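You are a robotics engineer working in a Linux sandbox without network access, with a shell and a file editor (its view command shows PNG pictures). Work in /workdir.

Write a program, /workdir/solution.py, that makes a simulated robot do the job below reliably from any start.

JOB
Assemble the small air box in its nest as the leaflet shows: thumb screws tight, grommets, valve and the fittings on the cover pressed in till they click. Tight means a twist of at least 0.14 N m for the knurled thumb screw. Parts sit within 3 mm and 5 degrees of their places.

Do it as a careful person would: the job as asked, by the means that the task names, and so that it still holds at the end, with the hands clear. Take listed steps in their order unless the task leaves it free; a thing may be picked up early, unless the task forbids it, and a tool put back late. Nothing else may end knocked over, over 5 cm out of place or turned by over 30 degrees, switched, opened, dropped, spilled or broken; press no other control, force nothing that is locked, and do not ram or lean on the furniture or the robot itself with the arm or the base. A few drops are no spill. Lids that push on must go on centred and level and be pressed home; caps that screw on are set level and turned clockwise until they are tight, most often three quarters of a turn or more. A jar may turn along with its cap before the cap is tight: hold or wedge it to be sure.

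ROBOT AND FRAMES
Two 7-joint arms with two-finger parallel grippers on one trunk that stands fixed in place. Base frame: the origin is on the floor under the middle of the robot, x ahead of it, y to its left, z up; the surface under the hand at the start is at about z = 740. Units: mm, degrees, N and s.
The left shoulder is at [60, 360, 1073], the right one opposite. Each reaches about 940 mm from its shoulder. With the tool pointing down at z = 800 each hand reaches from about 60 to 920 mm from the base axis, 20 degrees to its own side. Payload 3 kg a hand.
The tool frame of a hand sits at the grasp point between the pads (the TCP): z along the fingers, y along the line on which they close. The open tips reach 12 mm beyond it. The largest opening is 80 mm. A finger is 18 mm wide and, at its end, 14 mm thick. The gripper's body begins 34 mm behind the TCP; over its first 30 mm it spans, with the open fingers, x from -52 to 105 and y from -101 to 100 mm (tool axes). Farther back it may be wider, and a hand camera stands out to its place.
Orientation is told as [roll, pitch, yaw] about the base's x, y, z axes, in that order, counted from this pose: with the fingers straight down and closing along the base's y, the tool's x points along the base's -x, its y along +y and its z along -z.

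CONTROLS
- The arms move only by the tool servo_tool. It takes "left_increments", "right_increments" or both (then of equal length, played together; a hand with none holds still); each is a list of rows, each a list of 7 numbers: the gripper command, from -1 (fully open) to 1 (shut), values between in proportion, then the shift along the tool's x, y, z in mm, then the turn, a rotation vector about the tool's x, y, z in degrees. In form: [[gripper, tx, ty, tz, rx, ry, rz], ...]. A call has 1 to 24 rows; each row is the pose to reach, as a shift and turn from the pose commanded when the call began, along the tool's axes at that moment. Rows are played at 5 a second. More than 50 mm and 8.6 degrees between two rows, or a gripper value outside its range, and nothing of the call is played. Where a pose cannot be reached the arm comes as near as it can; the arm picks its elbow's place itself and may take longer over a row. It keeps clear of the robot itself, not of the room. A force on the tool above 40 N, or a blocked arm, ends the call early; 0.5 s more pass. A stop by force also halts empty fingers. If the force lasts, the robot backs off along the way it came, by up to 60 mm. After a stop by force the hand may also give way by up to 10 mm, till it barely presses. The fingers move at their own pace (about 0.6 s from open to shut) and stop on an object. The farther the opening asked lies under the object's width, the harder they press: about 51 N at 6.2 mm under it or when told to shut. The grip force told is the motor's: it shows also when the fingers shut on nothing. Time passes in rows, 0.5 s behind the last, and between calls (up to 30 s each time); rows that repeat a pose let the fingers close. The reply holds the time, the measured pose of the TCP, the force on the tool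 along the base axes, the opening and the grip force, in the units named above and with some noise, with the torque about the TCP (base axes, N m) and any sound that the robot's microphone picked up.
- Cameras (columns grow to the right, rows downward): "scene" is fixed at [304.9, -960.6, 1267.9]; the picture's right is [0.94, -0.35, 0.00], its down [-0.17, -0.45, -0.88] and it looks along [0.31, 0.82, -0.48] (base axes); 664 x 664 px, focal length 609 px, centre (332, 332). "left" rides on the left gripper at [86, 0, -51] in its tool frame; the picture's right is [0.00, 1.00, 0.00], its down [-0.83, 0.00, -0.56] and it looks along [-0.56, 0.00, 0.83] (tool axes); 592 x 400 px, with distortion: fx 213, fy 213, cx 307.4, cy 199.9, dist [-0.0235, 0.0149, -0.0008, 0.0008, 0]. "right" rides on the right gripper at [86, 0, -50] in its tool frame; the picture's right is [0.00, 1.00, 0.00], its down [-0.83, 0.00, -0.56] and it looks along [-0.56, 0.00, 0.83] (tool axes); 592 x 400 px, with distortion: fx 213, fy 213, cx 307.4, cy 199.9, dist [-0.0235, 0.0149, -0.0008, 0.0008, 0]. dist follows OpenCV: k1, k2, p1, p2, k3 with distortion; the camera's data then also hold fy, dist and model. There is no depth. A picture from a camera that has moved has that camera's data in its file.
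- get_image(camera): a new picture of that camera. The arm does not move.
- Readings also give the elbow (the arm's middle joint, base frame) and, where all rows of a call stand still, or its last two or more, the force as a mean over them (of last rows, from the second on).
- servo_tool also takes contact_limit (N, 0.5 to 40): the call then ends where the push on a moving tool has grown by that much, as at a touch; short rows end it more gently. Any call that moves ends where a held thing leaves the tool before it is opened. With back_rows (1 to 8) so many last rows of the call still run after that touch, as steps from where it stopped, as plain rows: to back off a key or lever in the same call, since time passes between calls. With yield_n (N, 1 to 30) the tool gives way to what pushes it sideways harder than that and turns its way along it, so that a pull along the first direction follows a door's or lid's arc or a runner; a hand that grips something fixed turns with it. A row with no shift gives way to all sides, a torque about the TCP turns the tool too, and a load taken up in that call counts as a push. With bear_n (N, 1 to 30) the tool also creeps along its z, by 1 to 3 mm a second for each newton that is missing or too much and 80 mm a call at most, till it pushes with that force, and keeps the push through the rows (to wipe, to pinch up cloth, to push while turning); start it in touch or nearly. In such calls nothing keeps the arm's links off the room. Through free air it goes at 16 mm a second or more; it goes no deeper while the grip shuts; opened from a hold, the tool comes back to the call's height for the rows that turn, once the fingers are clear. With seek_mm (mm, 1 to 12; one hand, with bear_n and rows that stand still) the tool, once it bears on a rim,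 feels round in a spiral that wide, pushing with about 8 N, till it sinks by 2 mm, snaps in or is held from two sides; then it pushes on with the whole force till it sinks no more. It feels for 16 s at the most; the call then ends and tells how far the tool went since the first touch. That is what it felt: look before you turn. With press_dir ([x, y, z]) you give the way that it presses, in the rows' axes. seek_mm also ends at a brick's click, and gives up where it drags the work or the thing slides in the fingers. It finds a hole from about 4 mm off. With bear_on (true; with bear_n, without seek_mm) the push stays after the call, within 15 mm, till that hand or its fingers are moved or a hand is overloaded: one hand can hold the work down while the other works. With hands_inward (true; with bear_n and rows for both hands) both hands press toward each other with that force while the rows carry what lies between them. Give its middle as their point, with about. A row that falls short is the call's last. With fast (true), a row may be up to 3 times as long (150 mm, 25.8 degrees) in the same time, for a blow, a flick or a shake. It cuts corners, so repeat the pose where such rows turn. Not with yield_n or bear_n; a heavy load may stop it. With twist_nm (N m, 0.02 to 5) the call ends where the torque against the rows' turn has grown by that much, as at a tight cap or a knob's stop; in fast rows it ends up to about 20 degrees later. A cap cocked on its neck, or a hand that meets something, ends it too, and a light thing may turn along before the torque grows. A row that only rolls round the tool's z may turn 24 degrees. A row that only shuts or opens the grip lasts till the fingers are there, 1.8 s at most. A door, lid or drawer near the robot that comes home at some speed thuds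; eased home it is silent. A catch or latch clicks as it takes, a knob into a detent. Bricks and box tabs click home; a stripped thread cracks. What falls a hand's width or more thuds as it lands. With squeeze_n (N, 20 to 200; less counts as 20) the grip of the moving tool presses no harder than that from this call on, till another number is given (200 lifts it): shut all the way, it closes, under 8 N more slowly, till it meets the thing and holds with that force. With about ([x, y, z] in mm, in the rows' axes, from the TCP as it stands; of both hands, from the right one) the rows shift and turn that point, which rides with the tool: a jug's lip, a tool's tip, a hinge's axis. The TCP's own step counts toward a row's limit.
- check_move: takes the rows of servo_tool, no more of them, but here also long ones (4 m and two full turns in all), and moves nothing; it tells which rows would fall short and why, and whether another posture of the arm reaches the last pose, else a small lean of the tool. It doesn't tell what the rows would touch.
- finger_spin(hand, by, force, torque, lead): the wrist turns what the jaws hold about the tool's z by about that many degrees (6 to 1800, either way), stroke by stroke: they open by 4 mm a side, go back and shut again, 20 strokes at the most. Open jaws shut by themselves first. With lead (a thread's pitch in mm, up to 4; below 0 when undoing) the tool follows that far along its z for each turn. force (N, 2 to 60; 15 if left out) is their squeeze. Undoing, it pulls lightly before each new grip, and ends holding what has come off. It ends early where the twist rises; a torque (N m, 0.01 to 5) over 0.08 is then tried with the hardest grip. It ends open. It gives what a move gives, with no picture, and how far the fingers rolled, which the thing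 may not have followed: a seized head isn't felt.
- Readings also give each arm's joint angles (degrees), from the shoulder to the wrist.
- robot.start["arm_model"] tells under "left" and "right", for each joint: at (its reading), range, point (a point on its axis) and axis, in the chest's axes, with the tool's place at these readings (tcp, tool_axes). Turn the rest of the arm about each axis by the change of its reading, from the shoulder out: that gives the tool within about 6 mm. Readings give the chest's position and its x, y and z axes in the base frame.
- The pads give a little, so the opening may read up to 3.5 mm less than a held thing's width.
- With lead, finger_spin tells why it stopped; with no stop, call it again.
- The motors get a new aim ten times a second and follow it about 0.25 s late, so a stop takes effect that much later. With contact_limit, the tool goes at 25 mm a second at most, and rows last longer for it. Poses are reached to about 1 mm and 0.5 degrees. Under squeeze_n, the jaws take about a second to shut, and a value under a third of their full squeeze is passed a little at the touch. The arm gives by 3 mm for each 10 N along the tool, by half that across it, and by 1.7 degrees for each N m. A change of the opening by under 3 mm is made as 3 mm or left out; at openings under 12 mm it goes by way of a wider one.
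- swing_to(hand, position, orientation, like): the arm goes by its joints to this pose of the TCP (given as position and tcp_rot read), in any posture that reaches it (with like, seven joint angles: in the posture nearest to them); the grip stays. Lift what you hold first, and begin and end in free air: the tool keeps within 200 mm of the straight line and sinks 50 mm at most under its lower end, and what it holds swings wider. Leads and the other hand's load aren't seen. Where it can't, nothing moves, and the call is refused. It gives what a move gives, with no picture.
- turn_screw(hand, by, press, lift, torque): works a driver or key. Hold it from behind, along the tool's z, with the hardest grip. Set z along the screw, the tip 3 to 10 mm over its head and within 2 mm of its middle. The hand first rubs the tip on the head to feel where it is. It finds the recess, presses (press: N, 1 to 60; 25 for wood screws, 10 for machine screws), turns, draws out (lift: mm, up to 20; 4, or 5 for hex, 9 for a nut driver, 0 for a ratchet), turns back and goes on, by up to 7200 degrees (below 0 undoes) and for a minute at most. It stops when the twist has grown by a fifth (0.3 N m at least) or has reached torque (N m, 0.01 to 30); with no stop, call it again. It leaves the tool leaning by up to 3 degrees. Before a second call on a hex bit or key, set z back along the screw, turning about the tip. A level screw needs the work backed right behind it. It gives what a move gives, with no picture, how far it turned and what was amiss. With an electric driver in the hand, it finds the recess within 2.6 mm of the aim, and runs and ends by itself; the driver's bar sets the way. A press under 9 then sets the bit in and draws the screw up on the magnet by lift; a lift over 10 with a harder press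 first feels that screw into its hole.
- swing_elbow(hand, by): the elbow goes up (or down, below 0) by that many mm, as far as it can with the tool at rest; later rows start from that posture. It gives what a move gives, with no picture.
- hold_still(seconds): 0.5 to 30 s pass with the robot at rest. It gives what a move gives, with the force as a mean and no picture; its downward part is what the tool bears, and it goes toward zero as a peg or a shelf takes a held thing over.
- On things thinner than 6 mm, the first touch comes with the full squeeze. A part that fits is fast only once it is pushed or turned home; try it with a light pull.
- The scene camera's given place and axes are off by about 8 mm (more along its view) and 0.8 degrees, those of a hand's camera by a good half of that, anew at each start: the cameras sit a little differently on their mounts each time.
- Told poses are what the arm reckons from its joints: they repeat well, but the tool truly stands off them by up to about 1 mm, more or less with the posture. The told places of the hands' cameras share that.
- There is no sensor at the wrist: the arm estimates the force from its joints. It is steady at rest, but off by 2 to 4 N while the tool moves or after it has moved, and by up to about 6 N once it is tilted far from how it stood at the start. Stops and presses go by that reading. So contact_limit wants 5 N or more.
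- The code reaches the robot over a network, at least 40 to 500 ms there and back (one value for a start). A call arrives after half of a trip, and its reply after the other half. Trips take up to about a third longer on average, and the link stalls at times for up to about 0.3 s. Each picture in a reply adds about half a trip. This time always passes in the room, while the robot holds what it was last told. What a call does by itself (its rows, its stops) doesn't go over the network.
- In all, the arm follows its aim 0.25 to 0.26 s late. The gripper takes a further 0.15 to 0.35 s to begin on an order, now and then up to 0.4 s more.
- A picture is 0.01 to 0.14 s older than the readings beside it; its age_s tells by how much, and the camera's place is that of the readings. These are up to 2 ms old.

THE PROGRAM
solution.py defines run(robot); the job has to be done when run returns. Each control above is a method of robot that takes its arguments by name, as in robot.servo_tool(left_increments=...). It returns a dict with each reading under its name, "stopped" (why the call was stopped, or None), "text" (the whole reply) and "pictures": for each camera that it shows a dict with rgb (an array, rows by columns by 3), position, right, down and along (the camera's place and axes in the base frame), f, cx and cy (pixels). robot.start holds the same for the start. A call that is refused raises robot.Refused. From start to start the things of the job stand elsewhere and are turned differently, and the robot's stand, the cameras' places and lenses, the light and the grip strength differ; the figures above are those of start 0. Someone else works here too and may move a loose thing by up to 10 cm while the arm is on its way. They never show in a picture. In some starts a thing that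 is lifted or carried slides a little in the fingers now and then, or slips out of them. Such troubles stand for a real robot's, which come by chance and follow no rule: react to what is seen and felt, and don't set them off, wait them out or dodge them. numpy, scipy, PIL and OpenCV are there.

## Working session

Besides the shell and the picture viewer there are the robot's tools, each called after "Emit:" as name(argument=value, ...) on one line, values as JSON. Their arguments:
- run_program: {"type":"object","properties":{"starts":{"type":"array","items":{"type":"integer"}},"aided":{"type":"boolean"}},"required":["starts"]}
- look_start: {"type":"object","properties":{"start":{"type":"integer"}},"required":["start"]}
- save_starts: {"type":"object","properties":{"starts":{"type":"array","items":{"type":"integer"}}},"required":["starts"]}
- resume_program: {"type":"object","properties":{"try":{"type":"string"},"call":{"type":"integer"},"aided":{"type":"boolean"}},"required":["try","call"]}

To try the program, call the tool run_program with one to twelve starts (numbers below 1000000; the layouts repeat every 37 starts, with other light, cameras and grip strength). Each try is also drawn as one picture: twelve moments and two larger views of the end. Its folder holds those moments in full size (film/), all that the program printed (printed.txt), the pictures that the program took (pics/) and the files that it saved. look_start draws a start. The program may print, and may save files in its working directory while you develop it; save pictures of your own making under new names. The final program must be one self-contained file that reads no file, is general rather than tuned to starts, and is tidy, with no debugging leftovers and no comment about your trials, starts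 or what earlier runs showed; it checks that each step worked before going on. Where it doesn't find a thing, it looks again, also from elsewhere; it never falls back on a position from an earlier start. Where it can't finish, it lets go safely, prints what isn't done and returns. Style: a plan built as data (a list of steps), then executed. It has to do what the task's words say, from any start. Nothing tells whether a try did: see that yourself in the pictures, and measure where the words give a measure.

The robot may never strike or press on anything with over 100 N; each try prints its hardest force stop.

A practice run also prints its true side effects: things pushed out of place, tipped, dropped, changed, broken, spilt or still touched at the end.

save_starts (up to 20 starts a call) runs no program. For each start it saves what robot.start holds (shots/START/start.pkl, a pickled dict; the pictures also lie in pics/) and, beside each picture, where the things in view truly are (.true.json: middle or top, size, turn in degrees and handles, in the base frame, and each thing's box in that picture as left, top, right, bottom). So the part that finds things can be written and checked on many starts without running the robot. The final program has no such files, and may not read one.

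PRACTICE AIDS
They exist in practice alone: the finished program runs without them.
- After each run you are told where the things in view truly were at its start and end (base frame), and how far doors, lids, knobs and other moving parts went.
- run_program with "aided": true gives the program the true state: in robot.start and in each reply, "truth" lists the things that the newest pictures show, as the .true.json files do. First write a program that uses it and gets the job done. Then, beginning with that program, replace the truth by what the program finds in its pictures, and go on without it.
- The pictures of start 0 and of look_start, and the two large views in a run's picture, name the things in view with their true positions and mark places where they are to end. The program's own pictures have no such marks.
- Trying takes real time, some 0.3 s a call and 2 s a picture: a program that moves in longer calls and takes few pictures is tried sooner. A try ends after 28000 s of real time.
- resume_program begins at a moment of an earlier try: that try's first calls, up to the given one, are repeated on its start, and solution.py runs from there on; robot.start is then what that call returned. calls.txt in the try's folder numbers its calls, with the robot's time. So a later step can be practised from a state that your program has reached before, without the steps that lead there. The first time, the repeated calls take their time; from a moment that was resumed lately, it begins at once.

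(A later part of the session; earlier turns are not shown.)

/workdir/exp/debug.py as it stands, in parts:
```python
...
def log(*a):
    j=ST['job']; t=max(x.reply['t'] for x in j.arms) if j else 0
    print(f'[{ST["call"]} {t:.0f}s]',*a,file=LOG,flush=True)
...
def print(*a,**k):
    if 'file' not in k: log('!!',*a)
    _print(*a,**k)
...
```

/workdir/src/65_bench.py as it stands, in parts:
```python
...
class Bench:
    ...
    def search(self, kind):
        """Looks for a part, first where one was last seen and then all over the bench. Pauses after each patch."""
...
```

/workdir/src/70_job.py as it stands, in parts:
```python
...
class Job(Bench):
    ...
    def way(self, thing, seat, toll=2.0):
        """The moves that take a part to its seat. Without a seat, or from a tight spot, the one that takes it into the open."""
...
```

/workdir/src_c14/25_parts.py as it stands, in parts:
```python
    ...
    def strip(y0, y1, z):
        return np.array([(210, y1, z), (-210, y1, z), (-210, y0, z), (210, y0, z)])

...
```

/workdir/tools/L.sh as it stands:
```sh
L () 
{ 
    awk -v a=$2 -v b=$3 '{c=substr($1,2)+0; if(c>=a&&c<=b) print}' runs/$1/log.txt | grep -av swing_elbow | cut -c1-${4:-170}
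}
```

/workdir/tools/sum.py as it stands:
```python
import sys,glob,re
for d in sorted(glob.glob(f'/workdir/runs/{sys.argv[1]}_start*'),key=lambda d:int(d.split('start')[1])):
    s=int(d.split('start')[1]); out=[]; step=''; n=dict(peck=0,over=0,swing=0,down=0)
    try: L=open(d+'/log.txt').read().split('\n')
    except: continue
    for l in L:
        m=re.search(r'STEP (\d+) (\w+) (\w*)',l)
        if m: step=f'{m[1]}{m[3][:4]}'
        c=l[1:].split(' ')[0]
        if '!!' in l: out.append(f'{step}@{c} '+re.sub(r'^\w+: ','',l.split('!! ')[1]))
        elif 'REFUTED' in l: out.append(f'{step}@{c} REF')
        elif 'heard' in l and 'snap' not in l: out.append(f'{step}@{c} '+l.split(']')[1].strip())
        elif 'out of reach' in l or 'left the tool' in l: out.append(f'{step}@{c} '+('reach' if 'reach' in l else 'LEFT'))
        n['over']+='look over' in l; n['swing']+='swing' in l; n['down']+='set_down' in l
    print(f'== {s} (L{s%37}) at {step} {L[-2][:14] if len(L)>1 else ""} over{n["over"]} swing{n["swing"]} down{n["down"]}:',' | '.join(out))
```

```bash
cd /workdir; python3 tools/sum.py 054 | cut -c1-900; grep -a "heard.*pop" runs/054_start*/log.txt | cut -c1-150
```

```text
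== 158 (L10) at 1grom [1380 2450s] ! over6 swing138 down4: 5grom@284 LEFT | 7bush@370 LEFT | 19grid@661 fit part (grid): the grid does not lie true | 23scre@810 LEFT | 24scre@853 heard pop | 24scre@853 LEFT | 2grom@881 REF | 2grom@881 press (grommet): the bush has left its place | 2grom@910 press (grommet): the grommet does not sit as deep as it should | 1grom@939 LEFT | 1grom@939 fit part (grommet): the grommet has slipped from the hand | 1grom@940 heard pop | 1grom@974 heard pop | 1grom@974 fit part (grommet): the hand met something on its way to the grommet | 1grom@992 fit part (grommet): the hand met something on its way to the grommet | 1grom@1102 fit part (grommet): the hand met something on its way to the grommet | 1grom@1120 fit part (grommet): the hand met something on its way to the grommet | 1grom@1141 fit part (grommet): the hand met something on its way to the grommet | 1gro
== 159 (L11) at 3grom [1760 2993s] ! over33 swing193 down2: 5grom@278 LEFT | 9bush@448 LEFT | 23scre@778 LEFT | 24scre@814 LEFT | 26scre@853 LEFT | 29scre@941 LEFT | 29scre@961 heard pop | 29scre@962 heard pop, pop | 2grom@974 heard pop | 4grom@1003 REF | 4grom@1003 press (grommet): the bush has left its place | 4grom@1032 press (grommet): the grommet does not sit as deep as it should | 3grom@1052 REF | 3grom@1077 REF | 3grom@1112 REF | 3grom@1430 REF | 3grom@1468 REF | 3grom@1513 REF | 3grom@1755 fit part (grommet): no grommet is to be seen | 3grom@1760 FAILED at 3 t=2905 cpu=382 mem=332
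== 160 (L12) at 40elbo [2355 4725s] ! over16 swing234 down12: 1grom@118 LEFT | 21cove@750 fit part (cover): the cover does not go in | 24scre@864 LEFT | 26scre@935 heard pop | 4grom@961 heard pop | 4grom@963 heard pop, pop, pop | 2grom@974 heard pop | 2grom@988 heard pop | 6grom@1030 REF | 6grom@1030 press (grommet): the bush has left its place | 29scre@1277 LEFT | 30scre@1328 REF | 30scre@1328 start screw (screw): a screw does not stand in its hole | 29scre@1359 LEFT | 29scre@1375 REF | 29scre@1375 fit part (screw): the screw is not where it was set down | 30scre@1467 LEFT | 32scre@1648 REF | 32scre@1711 LEFT | 33scre@1777 LEFT | 34scre@1801 LEFT | 34scre@1811 LEFT | 36scre@1867 LEFT | 36scre@1877 LEFT | 37scre@1897 LEFT | 40elbo@1980 LEFT | 40elbo@2022 heard thud | 40elbo@2022 LEFT | 40elbo@2022 fit part (elbow): the elbow has slipped from the hand | 40elbo@2061 LEFT | 40elbo@2061 fit 
== 161 (L13) at 29scre [2484 4513s] ! over16 swing281 down11: 3grom@157 LEFT | 3grom@160 LEFT | 8bush@307 LEFT | 8bush@312 LEFT | 8bush@312 fit part (bush): the bush has slipped from the hand | 10baff@469 REF | 10baff@510 REF | 10baff@542 REF | 10baff@577 REF | 14valv@688 LEFT | 14valv@688 fit part (valve): the valve has slipped from the hand | 14valv@743 heard pop, pop | 14valv@776 fit part (valve): the valve does not go in | 2grom@796 REF | 2grom@796 press (grommet): the bush has left its place | 2grom@824 REF | 2grom@824 press (grommet): the grommet does not sit as deep as it should | 1grom@896 LEFT | 1grom@896 fit part (grommet): the grommet has slipped from the hand | 4grom@982 REF | 4grom@982 press (grommet): the bush has left its place | 4grom@1011 REF | 4grom@1011 press (grommet): the grommet does not sit as deep as it should | 3grom@1048 fit part (grommet): the hand met somethin
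== 162 (L14) at 2grom [2502 4515s] ! over41 swing283 down2: 5grom@253 REF | 5grom@253 fit part (grommet): the grommet is not where it was set down | 5grom@312 REF | 5grom@362 REF | 5grom@437 fit part (grommet): the grommet is not where it was | 5grom@453 REF | 5grom@584 REF | 5grom@825 REF | 5grom@850 REF | 5grom@923 LEFT | 5grom@1055 fit part (grommet): the grommet does not go in | 5grom@1177 LEFT | 8bush@1273 LEFT | 9bush@1314 LEFT | 23scre@1626 LEFT | 24scre@1652 LEFT | 27scre@1728 LEFT | 29scre@1768 LEFT | 29scre@1773 LEFT | 29scre@1773 fit part (screw): the screw has slipped from the hand | 29scre@1835 heard pop, pop | 2grom@1851 heard pop | 2grom@1853 heard pop | 2grom@1864 heard pop | 2grom@1888 press (grommet): the bush has left its place | 7bush@1951 heard pop | 7bush@1952 fit part (bush): the jaws did not close on the bush as planned | 7bush@1989 REF | 7bush@2017 fit part (bush
== 163 (L15) at 10baff [2160 4527s] ! over60 swing293 down0: 5grom@213 LEFT | 5grom@217 LEFT | 10baff@390 LEFT | 10baff@390 fit part (baffle): the baffle has slipped from the hand | 10baff@432 REF | 10baff@474 REF | 10baff@633 REF | 10baff@657 REF | 10baff@687 REF | 10baff@745 REF | 10baff@827 REF | 10baff@848 REF | 10baff@946 REF | 10baff@1014 REF | 10baff@1048 REF | 10baff@1101 fit part (baffle): the jaws did not close on the baffle as planned | 10baff@1125 REF | 10baff@1178 fit part (baffle): the jaws did not close on the baffle as planned | 10baff@1297 fit part (baffle): the jaws did not close on the baffle as planned | 10baff@1315 REF | 10baff@1341 REF | 10baff@1526 REF | 10baff@1593 REF | 10baff@1668 REF | 10baff@1695 REF | 10baff@1760 fit part (baffle): the baffle had to be drawn into the open first | 10baff@1798 REF | 10baff@1843 REF | 10baff@1966 fit part (baffle): the baffle is
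== 164 (L16) at 30scre [2169 4534s] ! over13 swing193 down9: 10baff@365 LEFT | 10baff@410 LEFT | 10baff@415 LEFT | 10baff@415 fit part (baffle): the baffle has slipped from the hand | 10baff@451 LEFT | 10baff@602 fit part (baffle): the baffle does not go in | 10baff@633 LEFT | 10baff@660 LEFT | 20filt@909 REF | 24scre@1106 REF | 24scre@1106 start screw (screw): a screw does not stand in its hole | 26scre@1196 fit part (screw): the hand met something on its way to the screw | 26scre@1216 fit part (screw): the hand met something on its way to the screw | 26scre@1273 LEFT | 26scre@1299 heard pop | 6grom@1341 REF | 6grom@1341 press (grommet): the bush has left its place | 6grom@1366 REF | 6grom@1366 press (grommet): the grommet does not sit as deep as it should | 6grom@1547 REF | 6grom@1547 press (grommet): the grommet does not sit as deep as it should | 5grom@1586 REF | 5grom@1617 REF | 5gr
== 165 (L17) at 3grom [2558 4617s] ! over28 swing288 down5: 3grom@162 REF | 5grom@242 LEFT | 5grom@245 LEFT | 5grom@251 fit part (grommet): the jaws did not close on the grommet as planned | 5grom@304 LEFT | 19grid@644 fit part (grid): the grid does not lie true | 19grid@685 fit part (grid): the grid does not lie true | 23scre@835 LEFT | 23scre@856 heard pop | 24scre@908 LEFT | 30scre@1068 LEFT | 34scre@1178 LEFT | 35scre@1223 LEFT | 36scre@1249 LEFT | 36scre@1259 LEFT | 37scre@1289 LEFT | 40elbo@1378 LEFT | 40elbo@1442 LEFT | 40elbo@1443 fit part (elbow): the elbow has slipped from the hand | 40elbo@1487 LEFT | 40elbo@1491 heard pop, pop | 40elbo@1491 fit part (elbow): the elbow has slipped from the hand | 40elbo@1492 heard pop | 2grom@1526 press (grommet): row 1 steps farther than a row can; nothing moved | 4grom@1546 REF | 4grom@1546 press (grommet): the bush has left its place | 4gro
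== 166 (L18) at 42sens [2263 4084s] ! over35 swing259 down5: 1grom@113 LEFT | 5grom@334 LEFT | 12bush@570 REF | 12bush@570 inspect (bush): the bush has left its place | 14valv@674 REF | 27scre@1096 LEFT | 30scre@1185 LEFT | 37scre@1390 LEFT | 40elbo@1480 LEFT | 42sens@1528 REF | 42sens@1572 REF | 42sens@1741 REF | 42sens@1836 REF | 42sens@1929 REF | 42sens@1953 REF | 42sens@2259 REF | 42sens@2259 fit part (sensor): no sensor is to be seen | 42sens@2263 FAILED at 42 t=4084 cpu=470 mem=332
== 167 (L19) at 5grom [2297 4271s] ! over10 swing222 down7: 1grom@110 fit part (grommet): the grommet is not where it was | 1grom@132 LEFT | 3grom@167 REF | 3grom@240 LEFT | 3grom@243 LEFT | 3grom@249 fit part (grommet): the jaws did not close on the grommet as planned | 7bush@443 heard pop | 2grom@454 heard pop | 2grom@468 heard pop | 9bush@583 LEFT | 19grid@798 fit part (grid): the grid does not lie true | 19grid@838 fit part (grid): the grid does not lie true | 21cove@952 LEFT | 21cove@952 fit part (cover): the cover has slipped from the hand | 21cove@995 LEFT | 21cove@995 fit part (cover): the cover has slipped from the hand | 23scre@1081 LEFT | 27scre@1184 LEFT | 29scre@1223 LEFT | 32scre@1315 REF | 32scre@1315 fit part (screw): the screw is not where it was set down | 33scre@1409 LEFT | 34scre@1430 LEFT | 34scre@1440 LEFT | 36scre@1490 LEFT | 36scre@1493 heard pop | 6grom@1553 REF 
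runs/054_start158/log.txt:[853 1333s]      heard pop
runs/054_start158/log.txt:[940 1554s]      heard pop
runs/054_start158/log.txt:[974 1597s]      heard pop
runs/054_start159/log.txt:[961 1649s]      heard pop
runs/054_start159/log.txt:[962 1651s]      heard pop, pop
runs/054_start159/log.txt:[974 1671s]      heard pop
runs/054_start160/log.txt:[935 1605s]      heard pop
runs/054_start160/log.txt:[961 1658s]      heard pop
runs/054_start160/log.txt:[963 1663s]      heard pop, pop, pop
runs/054_start160/log.txt:[974 1685s]      heard pop
runs/054_start160/log.txt:[988 1712s]      heard pop
runs/054_start161/log.txt:[743 1288s]      heard pop, pop
runs/054_start161/log.txt:[2319 4192s]      heard pop, pop
runs/054_start162/log.txt:[1835 3216s]      heard pop, pop
runs/054_start162/log.txt:[1851 3245s]      heard pop
runs/054_start162/log.txt:[1853 3250s]      heard pop
runs/054_start162/log.txt:[1864 3272s]      heard pop
runs/054_start162/log.txt:[1951 3444s]      heard pop
runs/054_start162/log.txt:[2416 4340s]      heard pop
runs/054_start162/log.txt:[2499 4508s]      heard pop
runs/054_start164/log.txt:[1299 2731s]      heard pop
runs/054_start164/log.txt:[2160 4466s]      heard pop
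runs/054_start165/log.txt:[856 1351s]      heard pop
runs/054_start165/log.txt:[1491 2821s]      heard pop, pop
runs/054_start165/log.txt:[1492 2824s]      heard pop
runs/054_start167/log.txt:[443 773s]      heard pop
runs/054_start167/log.txt:[454 788s]      heard pop
runs/054_start167/log.txt:[468 812s]      heard pop
runs/054_start167/log.txt:[1493 2721s]      heard pop
```

```bash
cd /workdir && . tools/L.sh; for a in "158 800 856" "159 925 980" "160 905 965"; do set -- $a; echo "=== $1"; L 054_start$1 $2 $3 230; done
```

```text
=== 158
[801 1268s]   measured screw[699.3 121.9 765. ] t0 s0.61 local [-72.1 139.5  25. ] moved 0.5 0 (was s0.61)
[801 1268s]   way L w21/35 d0y45-d0y-90 t0H (0.1/0.1)
[808 1279s]     feel -0.0 z786.7 xy[0.3 0.6] 
[810 1280s]      stopped: stopped in row 1 (left hand): the held thing left the tool; the commanded pose is now the measured one
[811 1282s]     grip True w20.9/21.3 gf47.8
[813 1284s]     load [0.2 0.9 0.7] [-1.9  2.5  0.1] s0.46 w20.9 gf47.4
[813 1284s]   insert
[819 1294s]     load [ 0.2 -0.  -0.1] [-1.   2.6  0. ] s0.70 w20.9 gf47.0
[819 1294s]     sighted cover [ 0.5 -0.4  0.8] 0.1 s0.52 n1
[823 1298s]     load [ 0.1 -0.1 -0.1] [-0.2  0.2 -0. ] s0.66 w20.9 gf47.0
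[823 1298s]     sighted cover [ 0.6 -0.1  0.8] 0.0 s0.49 n1
[827 1303s]     feel 0.9 z861.7 xy[-0.4  0.1] 
[831 1307s]     feel -0.1 z851.1 xy[-0.6 -0. ] 
[835 1310s]     load [0.3 0.2 0.1] [-0.2  0.2  0.1] s0.65 w20.9 gf47.2
[837 1313s]   released at [71.3 78.  67.2] tilt 0.3
[838 1313s]       truth insert bu z771y-68 z771y140 z771y44 gr 766 766 766 sc 637,-20,824t0 co 561,51,832 ho 560,50
[839 1313s]       truth  bu z771y-68 z771y140 z771y44 gr 766 766 766 sc 637,-20,824t0 co 561,51,832 ho 560,50
[840 1314s] STEP 24 start_screw screw try 1 cpu 145
[840 1314s]   stance right d0y15
[844 1324s]     sighted nest [ 0.3 -0.4 -0.3] 0.0 s0.77 n1
[848 1329s]     feel -0.2 z845.3 xy[-0.1 -0.5] 
[853 1333s]      heard pop
[853 1333s]      stopped: stopped in row 1 (right hand): the held thing left the tool; the commanded pose is now the measured one
[854 1336s]     grip True w20.6/21.3 gf37.7
[855 1336s]       truth grip bu z771y177 z771y76 gr 766 766 sc 637,-20,824t0 co 561,51,832 ho 560,50
[856 1397s]     spin 900.0 z842.8 other [0.2, 0.2, -1.5]
=== 159
[930 1606s]   measured screw[ 700.9 -242.2  750.7] t90 s0.43 local [241.9  91.4  10.7] moved 0.5 0 (was s0.45)
[930 1606s]   way R w21/35 u45y-126-d45y105 t0H (0.8/1.4)
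[939 1622s]     feel -0.5 z757.3 xy[-0.3  0.2] 
[941 1624s]      stopped: stopped in row 1 (right hand): the held thing left the tool; the commanded pose is now the measured one
[942 1626s]     grip True w20.8/21.3 gf37.2
[944 1627s]     load [-0.   0.1 -0.6] [-0.6 -0.6  0.6] s0.55 w20.8 gf37.8
[944 1627s]   insert
[948 1636s]     load [-0.1 -0.  -0.5] [ 0.1  2.2 -0.2] s0.44 w20.8 gf37.8
[948 1636s]     sighted cover [-0.6  0.3  0.1] 0.3 s0.41 n1
[952 1640s]     load [-0.4  0.   1.3] [-0.4 -2.   0.4] s0.47 w20.8 gf37.6
[952 1640s]     sighted cover [-0.4  0.4 -0. ] 0.2 s0.44 n1
[956 1644s]     load [-0.4 -0.1  0.1] [-0.1 -1.   0.1] s0.49 w20.8 gf37.3
[956 1644s]     sighted cover [-0.4  0.2  0. ] 0.2 s0.40 n1
[957 1646s]     feel -0.3 z857.0 xy[-0.   0.1] 
[958 1648s]     feel 0.0 z847.7 xy[-0.4 -0.2] 
[960 1649s]     load [-0.1  0.1  0.2] [ 0.2  0.  -0.1] s0.42 w20.8 gf37.4
[961 1649s]      heard pop
[962 1651s]      heard pop, pop
[962 1652s]   released at [ 70.  -77.3  66.5] tilt 0.2
[963 1652s]       truth insert bu z772y122 z776y-59 z771y126 gr 767 777 766 sc 533,-70,824t0 533,70,822t0 687,-70,822t0 co 611,0,832 ho 
[964 1652s]       truth  bu z772y122 z776y-59 z771y125 gr 767 777 766 sc 533,-70,824t0 533,70,822t0 687,-70,822t0 co 611,0,832 ho 
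[964 1652s] STEP 2 press grommet try 1 cpu 174
[964 1652s]   stance left d0y-90
[965 1652s]      heard snap
[970 1665s]   inspected bush[576.6 117.4 779.2] t0 s0.34 [-117.5  -33.4   26.7]
[974 1671s]      heard pop
[974 1673s]     feel 5.3 z796.8 xy[0.  0.1] touch
[975 1673s]      heard snap
[975 1673s]      stopped: stopped in row 3 (left hand): the force on the tool passed its limit at 40 N (the readings are from after the stop); the commanded pose is now the measured one
[975 1674s]     bear(30, 8) d[ 0.5 -0.6 -0.1] z796.7 F[-0.9  0.7  0.3]
[977 1676s]       truth  bu z771y122 z776y-58 gr 766 776 sc 533,-70,824t0 533,70,822t0 687,-70,822t0 co 611,0,832 ho 610,0
[977 1676s] STEP 2 press grommet try 1 cpu 175
[977 1676s]   stance left d0y-90
=== 160
[907 1568s]     feel 0.5 z759.9 xy[ 0.5 -0.2] 
[910 1572s]     grip True w20.3/21.3 gf30.8
[912 1574s]     load [-0.2  0.  -0.1] [-0.2  1.3  0.8] s0.38 w20.3 gf30.9
[912 1574s]   insert
[916 1583s]     load [ 0.2 -0.  -0.5] [ 0.3  0.8 -1.3] s0.52 w20.3 gf31.1
[916 1583s]     sighted cover [-0.8  2.2 -0.7] -0.3 s0.51 n1
[920 1587s]     load [ 0.2  0.3 -0.1] [-0.  -0.3  0.1] s0.59 w20.3 gf31.5
[920 1587s]     sighted cover [ 0.1  1.8 -0.5] -0.1 s0.49 n1
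[924 1592s]     load [ 0.1 -0.1 -0.2] [ 0.1  0.2 -0.3] s0.56 w20.3 gf30.9
[924 1592s]     sighted cover [-0.8  1.9 -0.5] -0.6 s0.51 n1
[926 1596s]     feel -0.1 z855.1 xy[-0.5  0.4] 
[930 1601s]     feel 0.5 z846.1 xy[-0.3 -0.3] 
[934 1605s]     load [0.3 0.1 0.3] [-0.1 -1.6  0.4] s0.46 w20.3 gf31.2
[935 1605s]      heard pop
[936 1607s]      heard snap
[936 1608s]   released at [-72.  -76.9  65.9] tilt 1.5
[937 1608s]       truth insert bu z771y-170 z771y11 z771y1 gr 766 766 766 sc 483,170,824t0 637,30,822t0 co 559,100,832 ho 
[938 1608s]       truth  bu z771y-170 z771y11 z771y1 gr 766 766 766 sc 483,170,824t0 637,30,822t0 co 559,100,832 ho 
[938 1608s] STEP 2 press grommet try 1 cpu 118
[938 1608s]   stance left d0y-90
[944 1622s]   inspected bush[525.7 217.8 776.2] t0 s0.50 [-117.   -34.4   23.7]
[947 1632s]     feel 3.9 z795.4 xy[ 0.2 -0.2] touch
[948 1634s]     bear(30, 8) d[ 0.5 -0.1 -0.1] z795.3 F[-9.7  4.4 30.8]
[950 1636s]       truth  bu z771y-170 z771y11 z771y1 gr 766 766 766 sc 483,170,824t0 637,29,822t0 co 560,99,832 ho 
[950 1636s] STEP 4 press grommet try 1 cpu 119
[950 1636s]   stance right d0y90
[957 1652s]   inspected bush[526.2 -17.5 778.6] t0 s0.19 [118.3 -33.8  26.1]
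[961 1658s]      heard pop
[961 1661s]     feel 4.2 z795.7 xy[0.2 0.2] touch
[962 1661s]      heard snap
[962 1663s]     bear(30, 8) d[ 1.2  2.6 -0.3] z795.4 F[-9.5 -1.6 31.6]
[963 1663s]      heard pop, pop, pop
[964 1665s]       truth  bu z771y-107 z771y33 z772y-26 gr 766 766 767 sc 483,170,824t0 637,30,822t0 co 559,100,832 ho 
[964 1665s] STEP 2 press grommet try 1 cpu 120
[964 1665s]   stance left d0y-90
```

```bash
cd /workdir && cat tools/jolt.py; for r in 032 033 034 035 036 037 038 039 040 041 042 043 044 045 046 047 048 052 054; do n=$(ls -d runs/${r}_start* 2>/dev/null | wc -l); p=$(grep -al "heard.*pop" runs/${r}_start*/log.txt 2>/dev/null | wc -l); s=$(grep -al "STEP .* tighten" runs/${r}_start*/log.txt 2>/dev/null | wc -l); echo "$r n=$n pop=$p reached_tighten=$s"; done
```

```text
import sys,glob,re
for d in sorted(glob.glob(f'/workdir/runs/{sys.argv[1]}_start*')):
    prev=None; step=''; out=[]; n=0
    for l in open(d+'/log.txt',errors='ignore'):
        m=re.search(r'STEP (\d+) (\w+) (\w*)',l)
        if m: step=f'{m[1]}{m[2][:3]}_{m[3][:4]}'
        if 'heard' in l and 'pop' in l: out.append(f'POP@{l[1:].split()[0]}')
        m=re.search(r'truth (\w*) bu (.*) gr',l)
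        if m:
            b=[(int(z),int(y)) for z,y in re.findall(r'z(\d+)y(-?\d+)',m[2]) if int(z)>768]
            if prev and b:
                dy=[min(abs((y-py+180)%360-180) for _,py in prev) for z,y in b]
                dy=sorted(dy)[:len(prev)]
                if max(dy)>3 and 'bush' not in step: out.append(f"{step}/{m[1]}@{l[1:].split()[0]}:{max(dy)}"+('!' if any(z>772 for z,y in b) else ''))
            if len(b)==3 or prev is None or 'bush' in step: prev=b or prev
    print(d[-3:],' '.join(out))
032 n=8 pop=6 reached_tighten=2
033 n=1 pop=0 reached_tighten=0
034 n=1 pop=0 reached_tighten=0
035 n=1 pop=0 reached_tighten=0
036 n=1 pop=0 reached_tighten=0
037 n=1 pop=0 reached_tighten=0
038 n=1 pop=0 reached_tighten=0
039 n=1 pop=0 reached_tighten=0
040 n=1 pop=0 reached_tighten=0
041 n=1 pop=0 reached_tighten=0
042 n=8 pop=4 reached_tighten=3
043 n=1 pop=0 reached_tighten=0
044 n=1 pop=0 reached_tighten=0
045 n=1 pop=0 reached_tighten=0
046 n=1 pop=0 reached_tighten=0
047 n=1 pop=0 reached_tighten=0
048 n=1 pop=0 reached_tighten=0
052 n=10 pop=2 reached_tighten=4
054 n=10 pop=8 reached_tighten=4
```

```bash
cd /workdir && . tools/L.sh; for a in "167 425 470" "161 715 778" "165 835 860" "164 1275 1302" "162 1805 1868"; do set -- $a; echo "=== $1"; L 054_start$1 $2 $3 200; done
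```

```text
=== 167
[427 753s]     feel 0.5 z767.1 xy[ 0.5 -0.6] 
[430 756s]     grip True w12.8/13.4 gf34.5
[432 758s]     load [-0.3  0.1  0. ] [-1.  -2.3 -0. ] s0.58 w12.8 gf34.6
[432 758s]   insert
[436 765s]     load [-0.1 -0.1 -0. ] [-0.1  0.9  0. ] s0.50 w12.8 gf34.4
[436 765s]     sighted housing [0.5 0.5 0.4] 0.2 s0.47 n1
[438 768s]     feel 0.1 z806.0 xy[0.3 0.2] 
[442 773s]     feel 0.7 z792.2 xy[0.2 0.4] 
[443 773s]      heard pop
[444 776s]   released at [-118.8  -33.7   25.1] tilt 0.1
[445 776s]       truth insert bu z771y28 gr 766 766 766 sc  co  ho 
[446 776s]       truth  bu z771y27 gr 766 766 766 sc  co  ho 
[446 776s] STEP 2 press grommet try 1 cpu 164
[446 776s]   stance left d0y-90
[447 776s]      heard snap
[451 783s]   inspected bush[525.6  70.  777.8] t0 s0.33 [-120.2  -34.1   25.3]
[454 788s]      heard pop
[454 791s]     feel 4.8 z796.3 xy[-0.  -0.2] touch
[455 791s]      stopped: stopped in row 5 (left hand): the force on the tool passed its limit at 40 N (the readings are from after the stop); the commanded pose is now the measured one
[455 792s]     bear(30, 8) d[2.1 1.3 0. ] z796.3 F[ 0.2  0.1 -0.1]
[457 793s]       truth  bu z771y26 gr 766 766 766 sc  co  ho 
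[457 793s] STEP 2 press grommet try 1 cpu 164
[457 793s]   stance left d0y-90
[462 801s]   inspected bush[525.9  68.  771.7] t0 s0.36 [-118.2  -33.8   19.2]
[466 809s]     feel 4.8 z796.3 xy[-0.2 -0.5] touch
[467 809s]      heard snap
[467 812s]     bear(30, 8) d[ 1.5  0.8 -0.5] z795.8 F[-8.4  8.7 32.9]
[468 812s]      heard pop
[469 813s]       truth  bu z771y25 gr 766 766 766 sc  co  ho 560,-51
[469 813s] STEP 2 press grommet try 1 cpu 165
[469 813s]   stance left d0y-90
=== 161
[718 1237s]   measured valve[461.9 257.2 749. ] t0 s0.68 local [-157.3  -97.7    9. ] moved 0.2 0 (was s0.50)
[718 1237s]   way L w16/30 u7y-30-u8y-45 t0H (0.7/3.0)
[725 1251s]     feel 0.1 z761.8 xy[-0.2 -0.7] 
[726 1253s]       squash 11.8 w14.3 gf23.2
[727 1254s]       squash 11.8 w14.3 gf23.2
[727 1254s]     grip True w14.3/15.5 gf23.2
[729 1256s]     load [-0.4 -0.3 -1. ] [ 0.6 -3.8  0.1] s0.48 w14.3 gf22.5
[729 1256s]   insert
[732 1260s]     load [-0.2  0.1  0.5] [ 0.5 -1.6  0.1] s0.46 w14.8 gf24.5
[732 1260s]     sighted housing [0.  0.1 0.4] -0.1 s0.62 n1
[736 1266s]     feel 0.3 z783.8 xy[ 0.  -0.1] 
[737 1268s]     feel 6.3 z779.0 xy[ 0.4 -0.5] touch
[738 1269s]     bear(18, 4) d[ 0.3 -0.5 -1.5] z777.5 F[-4.   0.7 17.4]
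[739 1286s]     bear(18, 4){'seek_mm': 3} d[-4.3  3.8 -1.3] z776.2 F[-3.  -2.2  9.3]
[742 1288s]     load [ 0.7  0.1 -2.3] [-0.2 -2.3 -0.1] s0.32 w14.6 gf29.3
[742 1288s]     sighted housing FAILED
[743 1288s]      heard pop, pop
[746 1292s]     load [-1.5 -0.   0.1] [ -0.  -11.4  -0. ] s0.51 w14.6 gf28.9
[746 1292s]     sighted housing [ 0.4 -0.1  0.4] -0.0 s0.58 n1
[750 1296s]     load [-0.3  0.1  0.4] [-0.1  0.3 -0. ] s0.54 w14.6 gf28.9
[750 1296s]     sighted housing [ 0.  -0.1  0.3] -0.0 s0.57 n1
[754 1302s]     feel 0.3 z780.6 xy[0.  0.5] 
[758 1306s]     feel 9.4 z778.9 xy[ 0.5 -0.1] touch
[759 1308s]     bear(18, 4) d[-0.3 -0.1 -0.9] z778.0 F[-2.8  3.6 20.2]
[760 1322s]     bear(18, 4){'seek_mm': 3} d[-8.4  4.4 -0.2] z777.8 F[ 0.8 -1.9  6.4]
[763 1324s]     load [-0.1 -0.3 -0.4] [ 0.  -1.3  0. ] s0.53 w14.6 gf29.4
[763 1324s]     sighted housing [-0.1  0.3  0.1] -0.2 s0.59 n1
[767 1328s]     load [-0.1  0.2  0.1] [-0.1 -0.7 -0. ] s0.56 w14.6 gf28.8
[767 1328s]     sighted housing [-0.3  0.5  0.4] -0.1 s0.61 n1
[771 1334s]     feel 0.3 z780.2 xy[0.  0.2] 
[772 1335s]     feel 10.7 z779.8 xy[ 0.7 -0.1] touch
[773 1336s]     bear(18, 4) d[-0.1 -0.3 -1. ] z778.8 F[ 0.9 -0.8 17.6]
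[774 1353s]     bear(18, 4){'seek_mm': 3} d[-3.   3.7  0.3] z779.1 F[ 1.2  3.3 11.1]
[776 1355s] !! fit part (valve): the valve does not go in
[778 1356s]     load [-0.1  0.1  0. ] [-0.1  0.1 -0.1] s0.59 w14.6 gf29.5
[778 1356s]   set_down
=== 165
[835 1327s]      stopped: stopped in row 1 (left hand): the held thing left the tool; the commanded pose is now the measured one
[836 1329s]     grip True w20.9/21.3 gf30.5
[838 1330s]     load [-0.4  0.2  0.2] [-0.5 -0.8  0. ] s0.57 w20.9 gf31.0
[838 1330s]   insert
[840 1336s]     load [ 0.   0.2 -0. ] [ 0.4  2.4 -0. ] s0.59 w20.9 gf29.9
[840 1336s]     sighted cover [0.6 0.1 0.4] -0.1 s0.50 n1
[844 1339s]     load [ 0.  -0.   0.1] [-0.   0.1 -0. ] s0.61 w20.9 gf30.3
[844 1339s]     sighted cover [0.5 0.1 0.9] -0.2 s0.49 n1
[847 1343s]     feel -0.1 z860.8 xy[-0.5  0.1] 
[851 1348s]     feel 0.4 z851.7 xy[-0.1  0.1] 
[855 1351s]     load [ 0.2  0.2 -0.1] [-0.  -0.2 -0. ] s0.62 w20.9 gf31.2
[856 1351s]      heard pop
[857 1354s]   released at [70.3 76.7 67.7] tilt 0.5
[858 1354s]       truth insert bu z771y178 z771y121 z771y94 gr 766 766 766 sc 637,30,824t0 co 559,101,832 ho 560,100
[859 1354s]       truth  bu z771y178 z771y121 z771y88 gr 766 766 766 sc 637,30,824t0 co 559,101,832 ho 560,100
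[859 1354s] STEP 2 press grommet try 1 cpu 178
[859 1354s]   stance left d0y-90
[860 1354s]      heard snap
=== 164
[1276 2693s]     load [ 0.4  0.2 -0.3] [-0.   0.   0.1] s0.65 w20.7 gf40.1
[1276 2693s]   insert
[1281 2706s]     load [-2.8 -0.   3.3] [0.1 0.9 0. ] s0.77 w20.4 gf38.6
[1281 2706s]     sighted cover [-0.2  0.1  1.1] -0.1 s0.61 n1
[1285 2711s]     load [-0.2  0.   0.3] [-0.2  0.6  0.2] s0.78 w20.4 gf39.3
[1285 2711s]     sighted cover [-0.   0.3  0.9] -0.2 s0.55 n1
[1289 2718s]     feel -0.3 z859.2 xy[0.2 0.6] 
[1293 2725s]     feel -0.7 z849.2 xy[-0.9  0.2] 
[1297 2729s]     load [-0.  -0.1  0.1] [-0.  -0.  -0.1] s0.70 w20.4 gf38.6
[1299 2731s]      heard pop
[1299 2733s]   released at [-70.9 -76.7  66.2] tilt 0.3
[1300 2733s]       truth insert bu  gr 766 sc 533,170,824t0 687,30,822t0 co 610,99,832 ho 610,100
[1301 2733s]       truth  bu  gr 766 sc 533,170,824t0 687,30,822t0 co 610,99,832 ho 610,100
[1301 2733s] STEP 2 press grommet try 1 cpu 311
[1301 2733s]   stance left d0y-90
=== 162
[1810 3178s]   measured screw[ 558.5 -234.8  750.6] t90 s0.55 local [184.7  -0.9  10.6] moved 0.5 0 (was s0.59)
[1810 3178s]   way R w21/35 u17r15y-7-d82y75 t0H (1.2/3.7)
[1816 3191s]     feel 0.5 z762.7 xy[-0.  0.] 
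[1819 3195s]     grip True w19.9/21.3 gf43.0
[1821 3196s]     load [-0.3  0.1  0.2] [-0.   0.2  0.1] s0.51 w19.9 gf43.1
[1821 3196s]   insert
[1825 3205s]     load [-0.2 -0.1  0. ] [-0.  -1.   0.2] s0.63 w19.9 gf42.6
[1825 3205s]     sighted cover [-0.1 -0.1 -0.1] 0.0 s0.51 n1
[1829 3211s]     feel -0.4 z849.6 xy[-0.7 -0.3] 
[1833 3216s]     feel 0.1 z840.5 xy[ 0.1 -0.5] 
[1834 3216s]     load [0.  0.1 0.1] [-0.  -0.6  0.1] s0.50 w19.9 gf43.0
[1835 3216s]      heard pop, pop
[1836 3219s]   released at [ 69.9 -77.1  66.6] tilt 0.9
[1837 3219s]       truth insert bu z772y8 z771y-69 gr 767 767 sc 482,-120,824t0 483,20,822t0 636,-120,822t0 co 559,-49,832 ho 560,-50
[1838 3219s]       truth  bu z772y8 z771y-69 gr 767 767 sc 482,-120,824t0 483,20,822t0 636,-120,822t0 co 559,-49,832 ho 560,-50
[1838 3219s] STEP 2 press grommet try 1 cpu 407
[1838 3219s]   stance left d0y-90
[1847 3238s]   inspected bush[526.1  68.9 776.9] t0 s0.21 [-119.   -33.3   24.4]
[1851 3245s]      heard pop
[1851 3247s]     feel 4.6 z796.1 xy[-0.3  0.2] touch
[1852 3247s]      heard snap
[1852 3250s]     bear(30, 8) d[ 0.6 -0.3 -0.2] z795.9 F[-6.9  6.8 29.8]
[1853 3250s]      heard pop
[1854 3251s]       truth  bu z772y8 z771y-63 gr 767 766 sc 482,-120,824t0 483,20,822t0 636,-120,822t0 co 559,-50,832 ho 560,-50
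[1854 3251s] STEP 2 press grommet try 1 cpu 407
[1854 3251s]   stance left d0y-90
[1859 3260s]   inspected bush[526.8  68.5 774.5] t0 s0.51 [-118.6  -32.6   22. ]
[1862 3270s]     feel 4.6 z796.1 xy[ 0.8 -0.4] touch
[1863 3270s]      heard snap
[1863 3272s]     bear(30, 8) d[ 0.2  0.5 -0.4] z795.7 F[-7.7  6.8 31.3]
[1864 3272s]      heard pop
[1865 3274s]       truth  bu z772y6 z771y-66 gr 767 766 sc 483,-120,824t0 483,20,822t0 637,-120,822t0 co 559,-50,832 ho 560,-50
[1865 3274s] STEP 2 press grommet try 1 cpu 408
[1865 3274s]   stance left d0y-90
```

```bash
cd /workdir && python3 tools/jolt.py 052 | cut -c1-700; echo; python3 tools/jolt.py 054 | cut -c1-500; for s in 158 159 160 161 162 163 164 165 166 167; do echo $s $(grep -a "grip True w2[01]\.[0-9]/21.3" runs/054_start$s/log.txt | head -3 | awk '{print $NF}'); done
```

```text
148 
149 POP@695 24fit_cove/insert@697:48 24fit_cove/@706:48 2pre_grom/@707:48 4pre_grom/@708:48 6pre_grom/@709:48 4pre_grom/@837:15
150 
151 
152 
153 
154 13fit_baff/insert@553:49 13fit_baff/@562:7 6pre_grom/@608:50
155 26fit_scre/insert@2653:5 26fit_scre/@2654:5 27sta_scre/grip@2666:18
156 17fit_valv/insert@624:11
157 POP@1069 26fit_scre/insert@1071:31 26fit_scre/@1072:31 2pre_grom/@1073:31 4pre_grom/@1074:31 6pre_grom/@1075:31 5fit_grom/@1217:76 5fit_grom/@1327:76 5fit_grom/@1350:76 5fit_grom/insert@1462:76 5fit_grom/@1463:76 6pre_grom/@1469:76 41fit_bung/insert@2039:32 41fit_bung/@2040:32 42pre_bung/@2047:32

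158 23fit_scre/insert@838:12 POP@853 24sta_scre/grip@855:37 24sta_scre/spin@857:37 24sta_scre/@860:37 2pre_grom/@883:37 2pre_grom/@912:37 POP@940 POP@974
159 POP@961 POP@962 29fit_scre/insert@963:78! POP@974 4pre_grom/@1004:5! 4pre_grom/@1034:16!
160 POP@935 26fit_scre/insert@937:25 POP@961 POP@963 4pre_grom/@964:63 POP@974 2pre_grom/@976:11! POP@988 2pre_grom/@989:93 4pre_grom/@1014:67 6pre_grom/@1032:67 6pre_grom/@1047:68
161 POP@743 14fit_valv/@785:96 2pre_grom/@798:96 2pre_grom/@826:96 1fit_grom/insert@957:96 2pre_grom/@966:96 4pre_grom/@984:96 4pre_grom/@1013:96 3fit_grom/@1050:96 3fit_grom/@1074:96 3fit_grom/insert@1166:96 3fit_grom/@1167:96 4pre_grom/@1195:96 3fit_grom/insert@1475:96 3fit_grom/@1476:96 4pre_grom/@1483:88 6pre_grom/@1494:88 POP@2319 24sta_scre/spin@2320:94
162 POP@1835 29fit_scre/insert@1837:18 29fit_scre/@1838:18 POP@1851 POP@1853 2pre_grom/@1854:18 POP@1864 2pre_grom/@1865:20 2pre_grom/@1890:20 2pre_grom/@1891:20 4pre_grom/@1903:21 POP@1951 4pre_grom/@1968:18! POP@2416 1fit_grom/insert@2490:4 POP@2499
163 
164 POP@1299 2pre_grom/@1312:21 4pre_grom/@1326:26 6pre_grom/@1343:26 6pre_grom/@1368:26 5fit_grom/insert@1516:26 5fit_grom/@1517:26 6pre_grom/@1549:26 5fit_grom/insert@1812:26 5fit_grom/@1813:26 6pre_grom/@1820:26 POP@2160 30sta_scre/grip@2162:20
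165 10fit_baff/insert@490:68 10fit_baff/@499:68 POP@856 23fit_scre/insert@858:87 23fit_scre/@859:6 2pre_grom/@870:8 29fit_scre/insert@1050:70 29fit_scre/@1051:70 30sta_scre/grip@1070:39 30sta_scre/spin@1072:39 30sta_scre/@1075:39 32fit_scre/insert@1140:69 32fit_scre/@1141:69 33sta_scre/grip@1155:69 33sta_scre/spin@1157:70 33sta_scre/@1160:70 34tig_scre/grip@1180:69 POP@1491 POP@1492 40fit_elbo/@1511:32!
166 10fit_baff/insert@527:8 10fit_baff/@536:8 4pre_grom/@589:61 19fit_grid/insert@878:8 19fit_grid/@888:8 20fit_filt/insert@920:8
167 POP@443 POP@454 POP@468 6pre_grom/@520:5 POP@1493 36tig_scre/spin@1494:48 36tig_scre/spin@1496:48 36tig_scre/@1506:48 2pre_grom/@1520:48 4pre_grom/@1536:48 6pre_grom/@1555:48 6pre_grom/@1585:48 5fit_grom/@1613:48 5fit_grom/@1671:48 5fit_grom/@1793:48 5fit_grom/@1826:48 5fit_grom/@1857:48 5fit_grom/@1990:11 5fit_grom/insert@2068:48 5fit_grom/@2069:48 6pre_grom/@2084:48 5fit_grom/@2137:11 5fit_grom/@2185:48 5fit_grom/@2267:11 5fit_grom/@2295:11
158 gf47.8 gf37.7
159 gf36.1 gf36.9 gf37.9
160 gf33.9 gf43.0 gf30.8
161 gf36.7 gf34.3 gf46.4
162 gf40.6 gf40.1 gf39.4
163
164 gf39.1 gf40.3 gf42.5
165 gf30.5 gf29.8 gf29.7
166 gf36.8 gf35.6 gf33.9
167 gf33.1 gf31.8 gf34.8
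```

```bash
cd /workdir && cat > tools/scr.py <<'E'
import sys,glob,re,numpy as np
num=r'(-?\d+\.?\d*)'
for run in sys.argv[1:]:
  for d in sorted(glob.glob(f'/workdir/runs/{run}_start*')):
    prev=None; seat=way=rel=None; pop=False; feels=[]; n=0; step=''
    for l in open(d+'/log.txt',errors='ignore'):
        m=re.search(r'STEP (\d+) (\w+) (\w*)',l)
        if m: step=m[2]+' '+m[3]; pop=False
        if 'seat cover' in l: seat=[float(x) for x in re.findall(num,l.split('seat cover')[1])]
        if ' way ' in l: way=l.split(' way ')[1].split('>')[0].strip()
        if l.rstrip().endswith(' insert'): feels=[]
        if ' feel ' in l: feels.append(l.split(' feel ')[1].split()[0])
        if 'load' in l: gf=l.split()[-1]
        if 'released at' in l: rel=[float(x) for x in re.findall(num,l.split('released at')[1])]
        if 'heard' in l and 'pop' in l: pop=True
        m=re.search(r'truth (\w*) bu (.*) gr.* co (\S*) ho (\S*)',l)
        if m:
            b=[(int(z),int(y)) for z,y in re.findall(r'z(\d+)y(-?\d+)',m[2]) if int(z)>768]
            if prev and b and step=='fit_part screw' and m[1]=='insert' and seat and rel:
                dy=max(sorted(min(abs((y-py+180)%360-180) for _,py in prev) for z,y in b)[:len(prev)])
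                lug=np.array([70*np.sign(rel[0]),77.1*np.sign(rel[1])]); off=np.array(seat[:2])+np.radians(seat[4])*np.array([-lug[1],lug[0]])
                print(d[-12:-9],d[-3:],l[1:].split()[0].rjust(4),'POP ' if pop else 'jolt' if dy>3 else '    ',f'{dy:3d} lug{np.sign(lug).astype(int)} coveroff {off.round(1)} {np.linalg.norm(off):.1f} rel {(np.array(rel[:2])-lug).round(1)} z{rel[2]} t{rel[3]} {way.split()[0]} {way.split()[2]} {gf} feels',*feels,'co',m[3],'ho',m[4])
            prev=b or prev
E
python3 tools/scr.py 042 043 044 045 046 047 048 052 054
```

```text
Traceback (most recent call last):
  File "/workdir/tools/scr.py", line 6, in <module>
    for l in open(d+'/log.txt',errors='ignore'):
             ~~~~^^^^^^^^^^^^^^^^^^^^^^^^^^^^^^
FileNotFoundError: [Errno 2] No such file or directory: '/workdir/runs/043_start123/log.txt'
```

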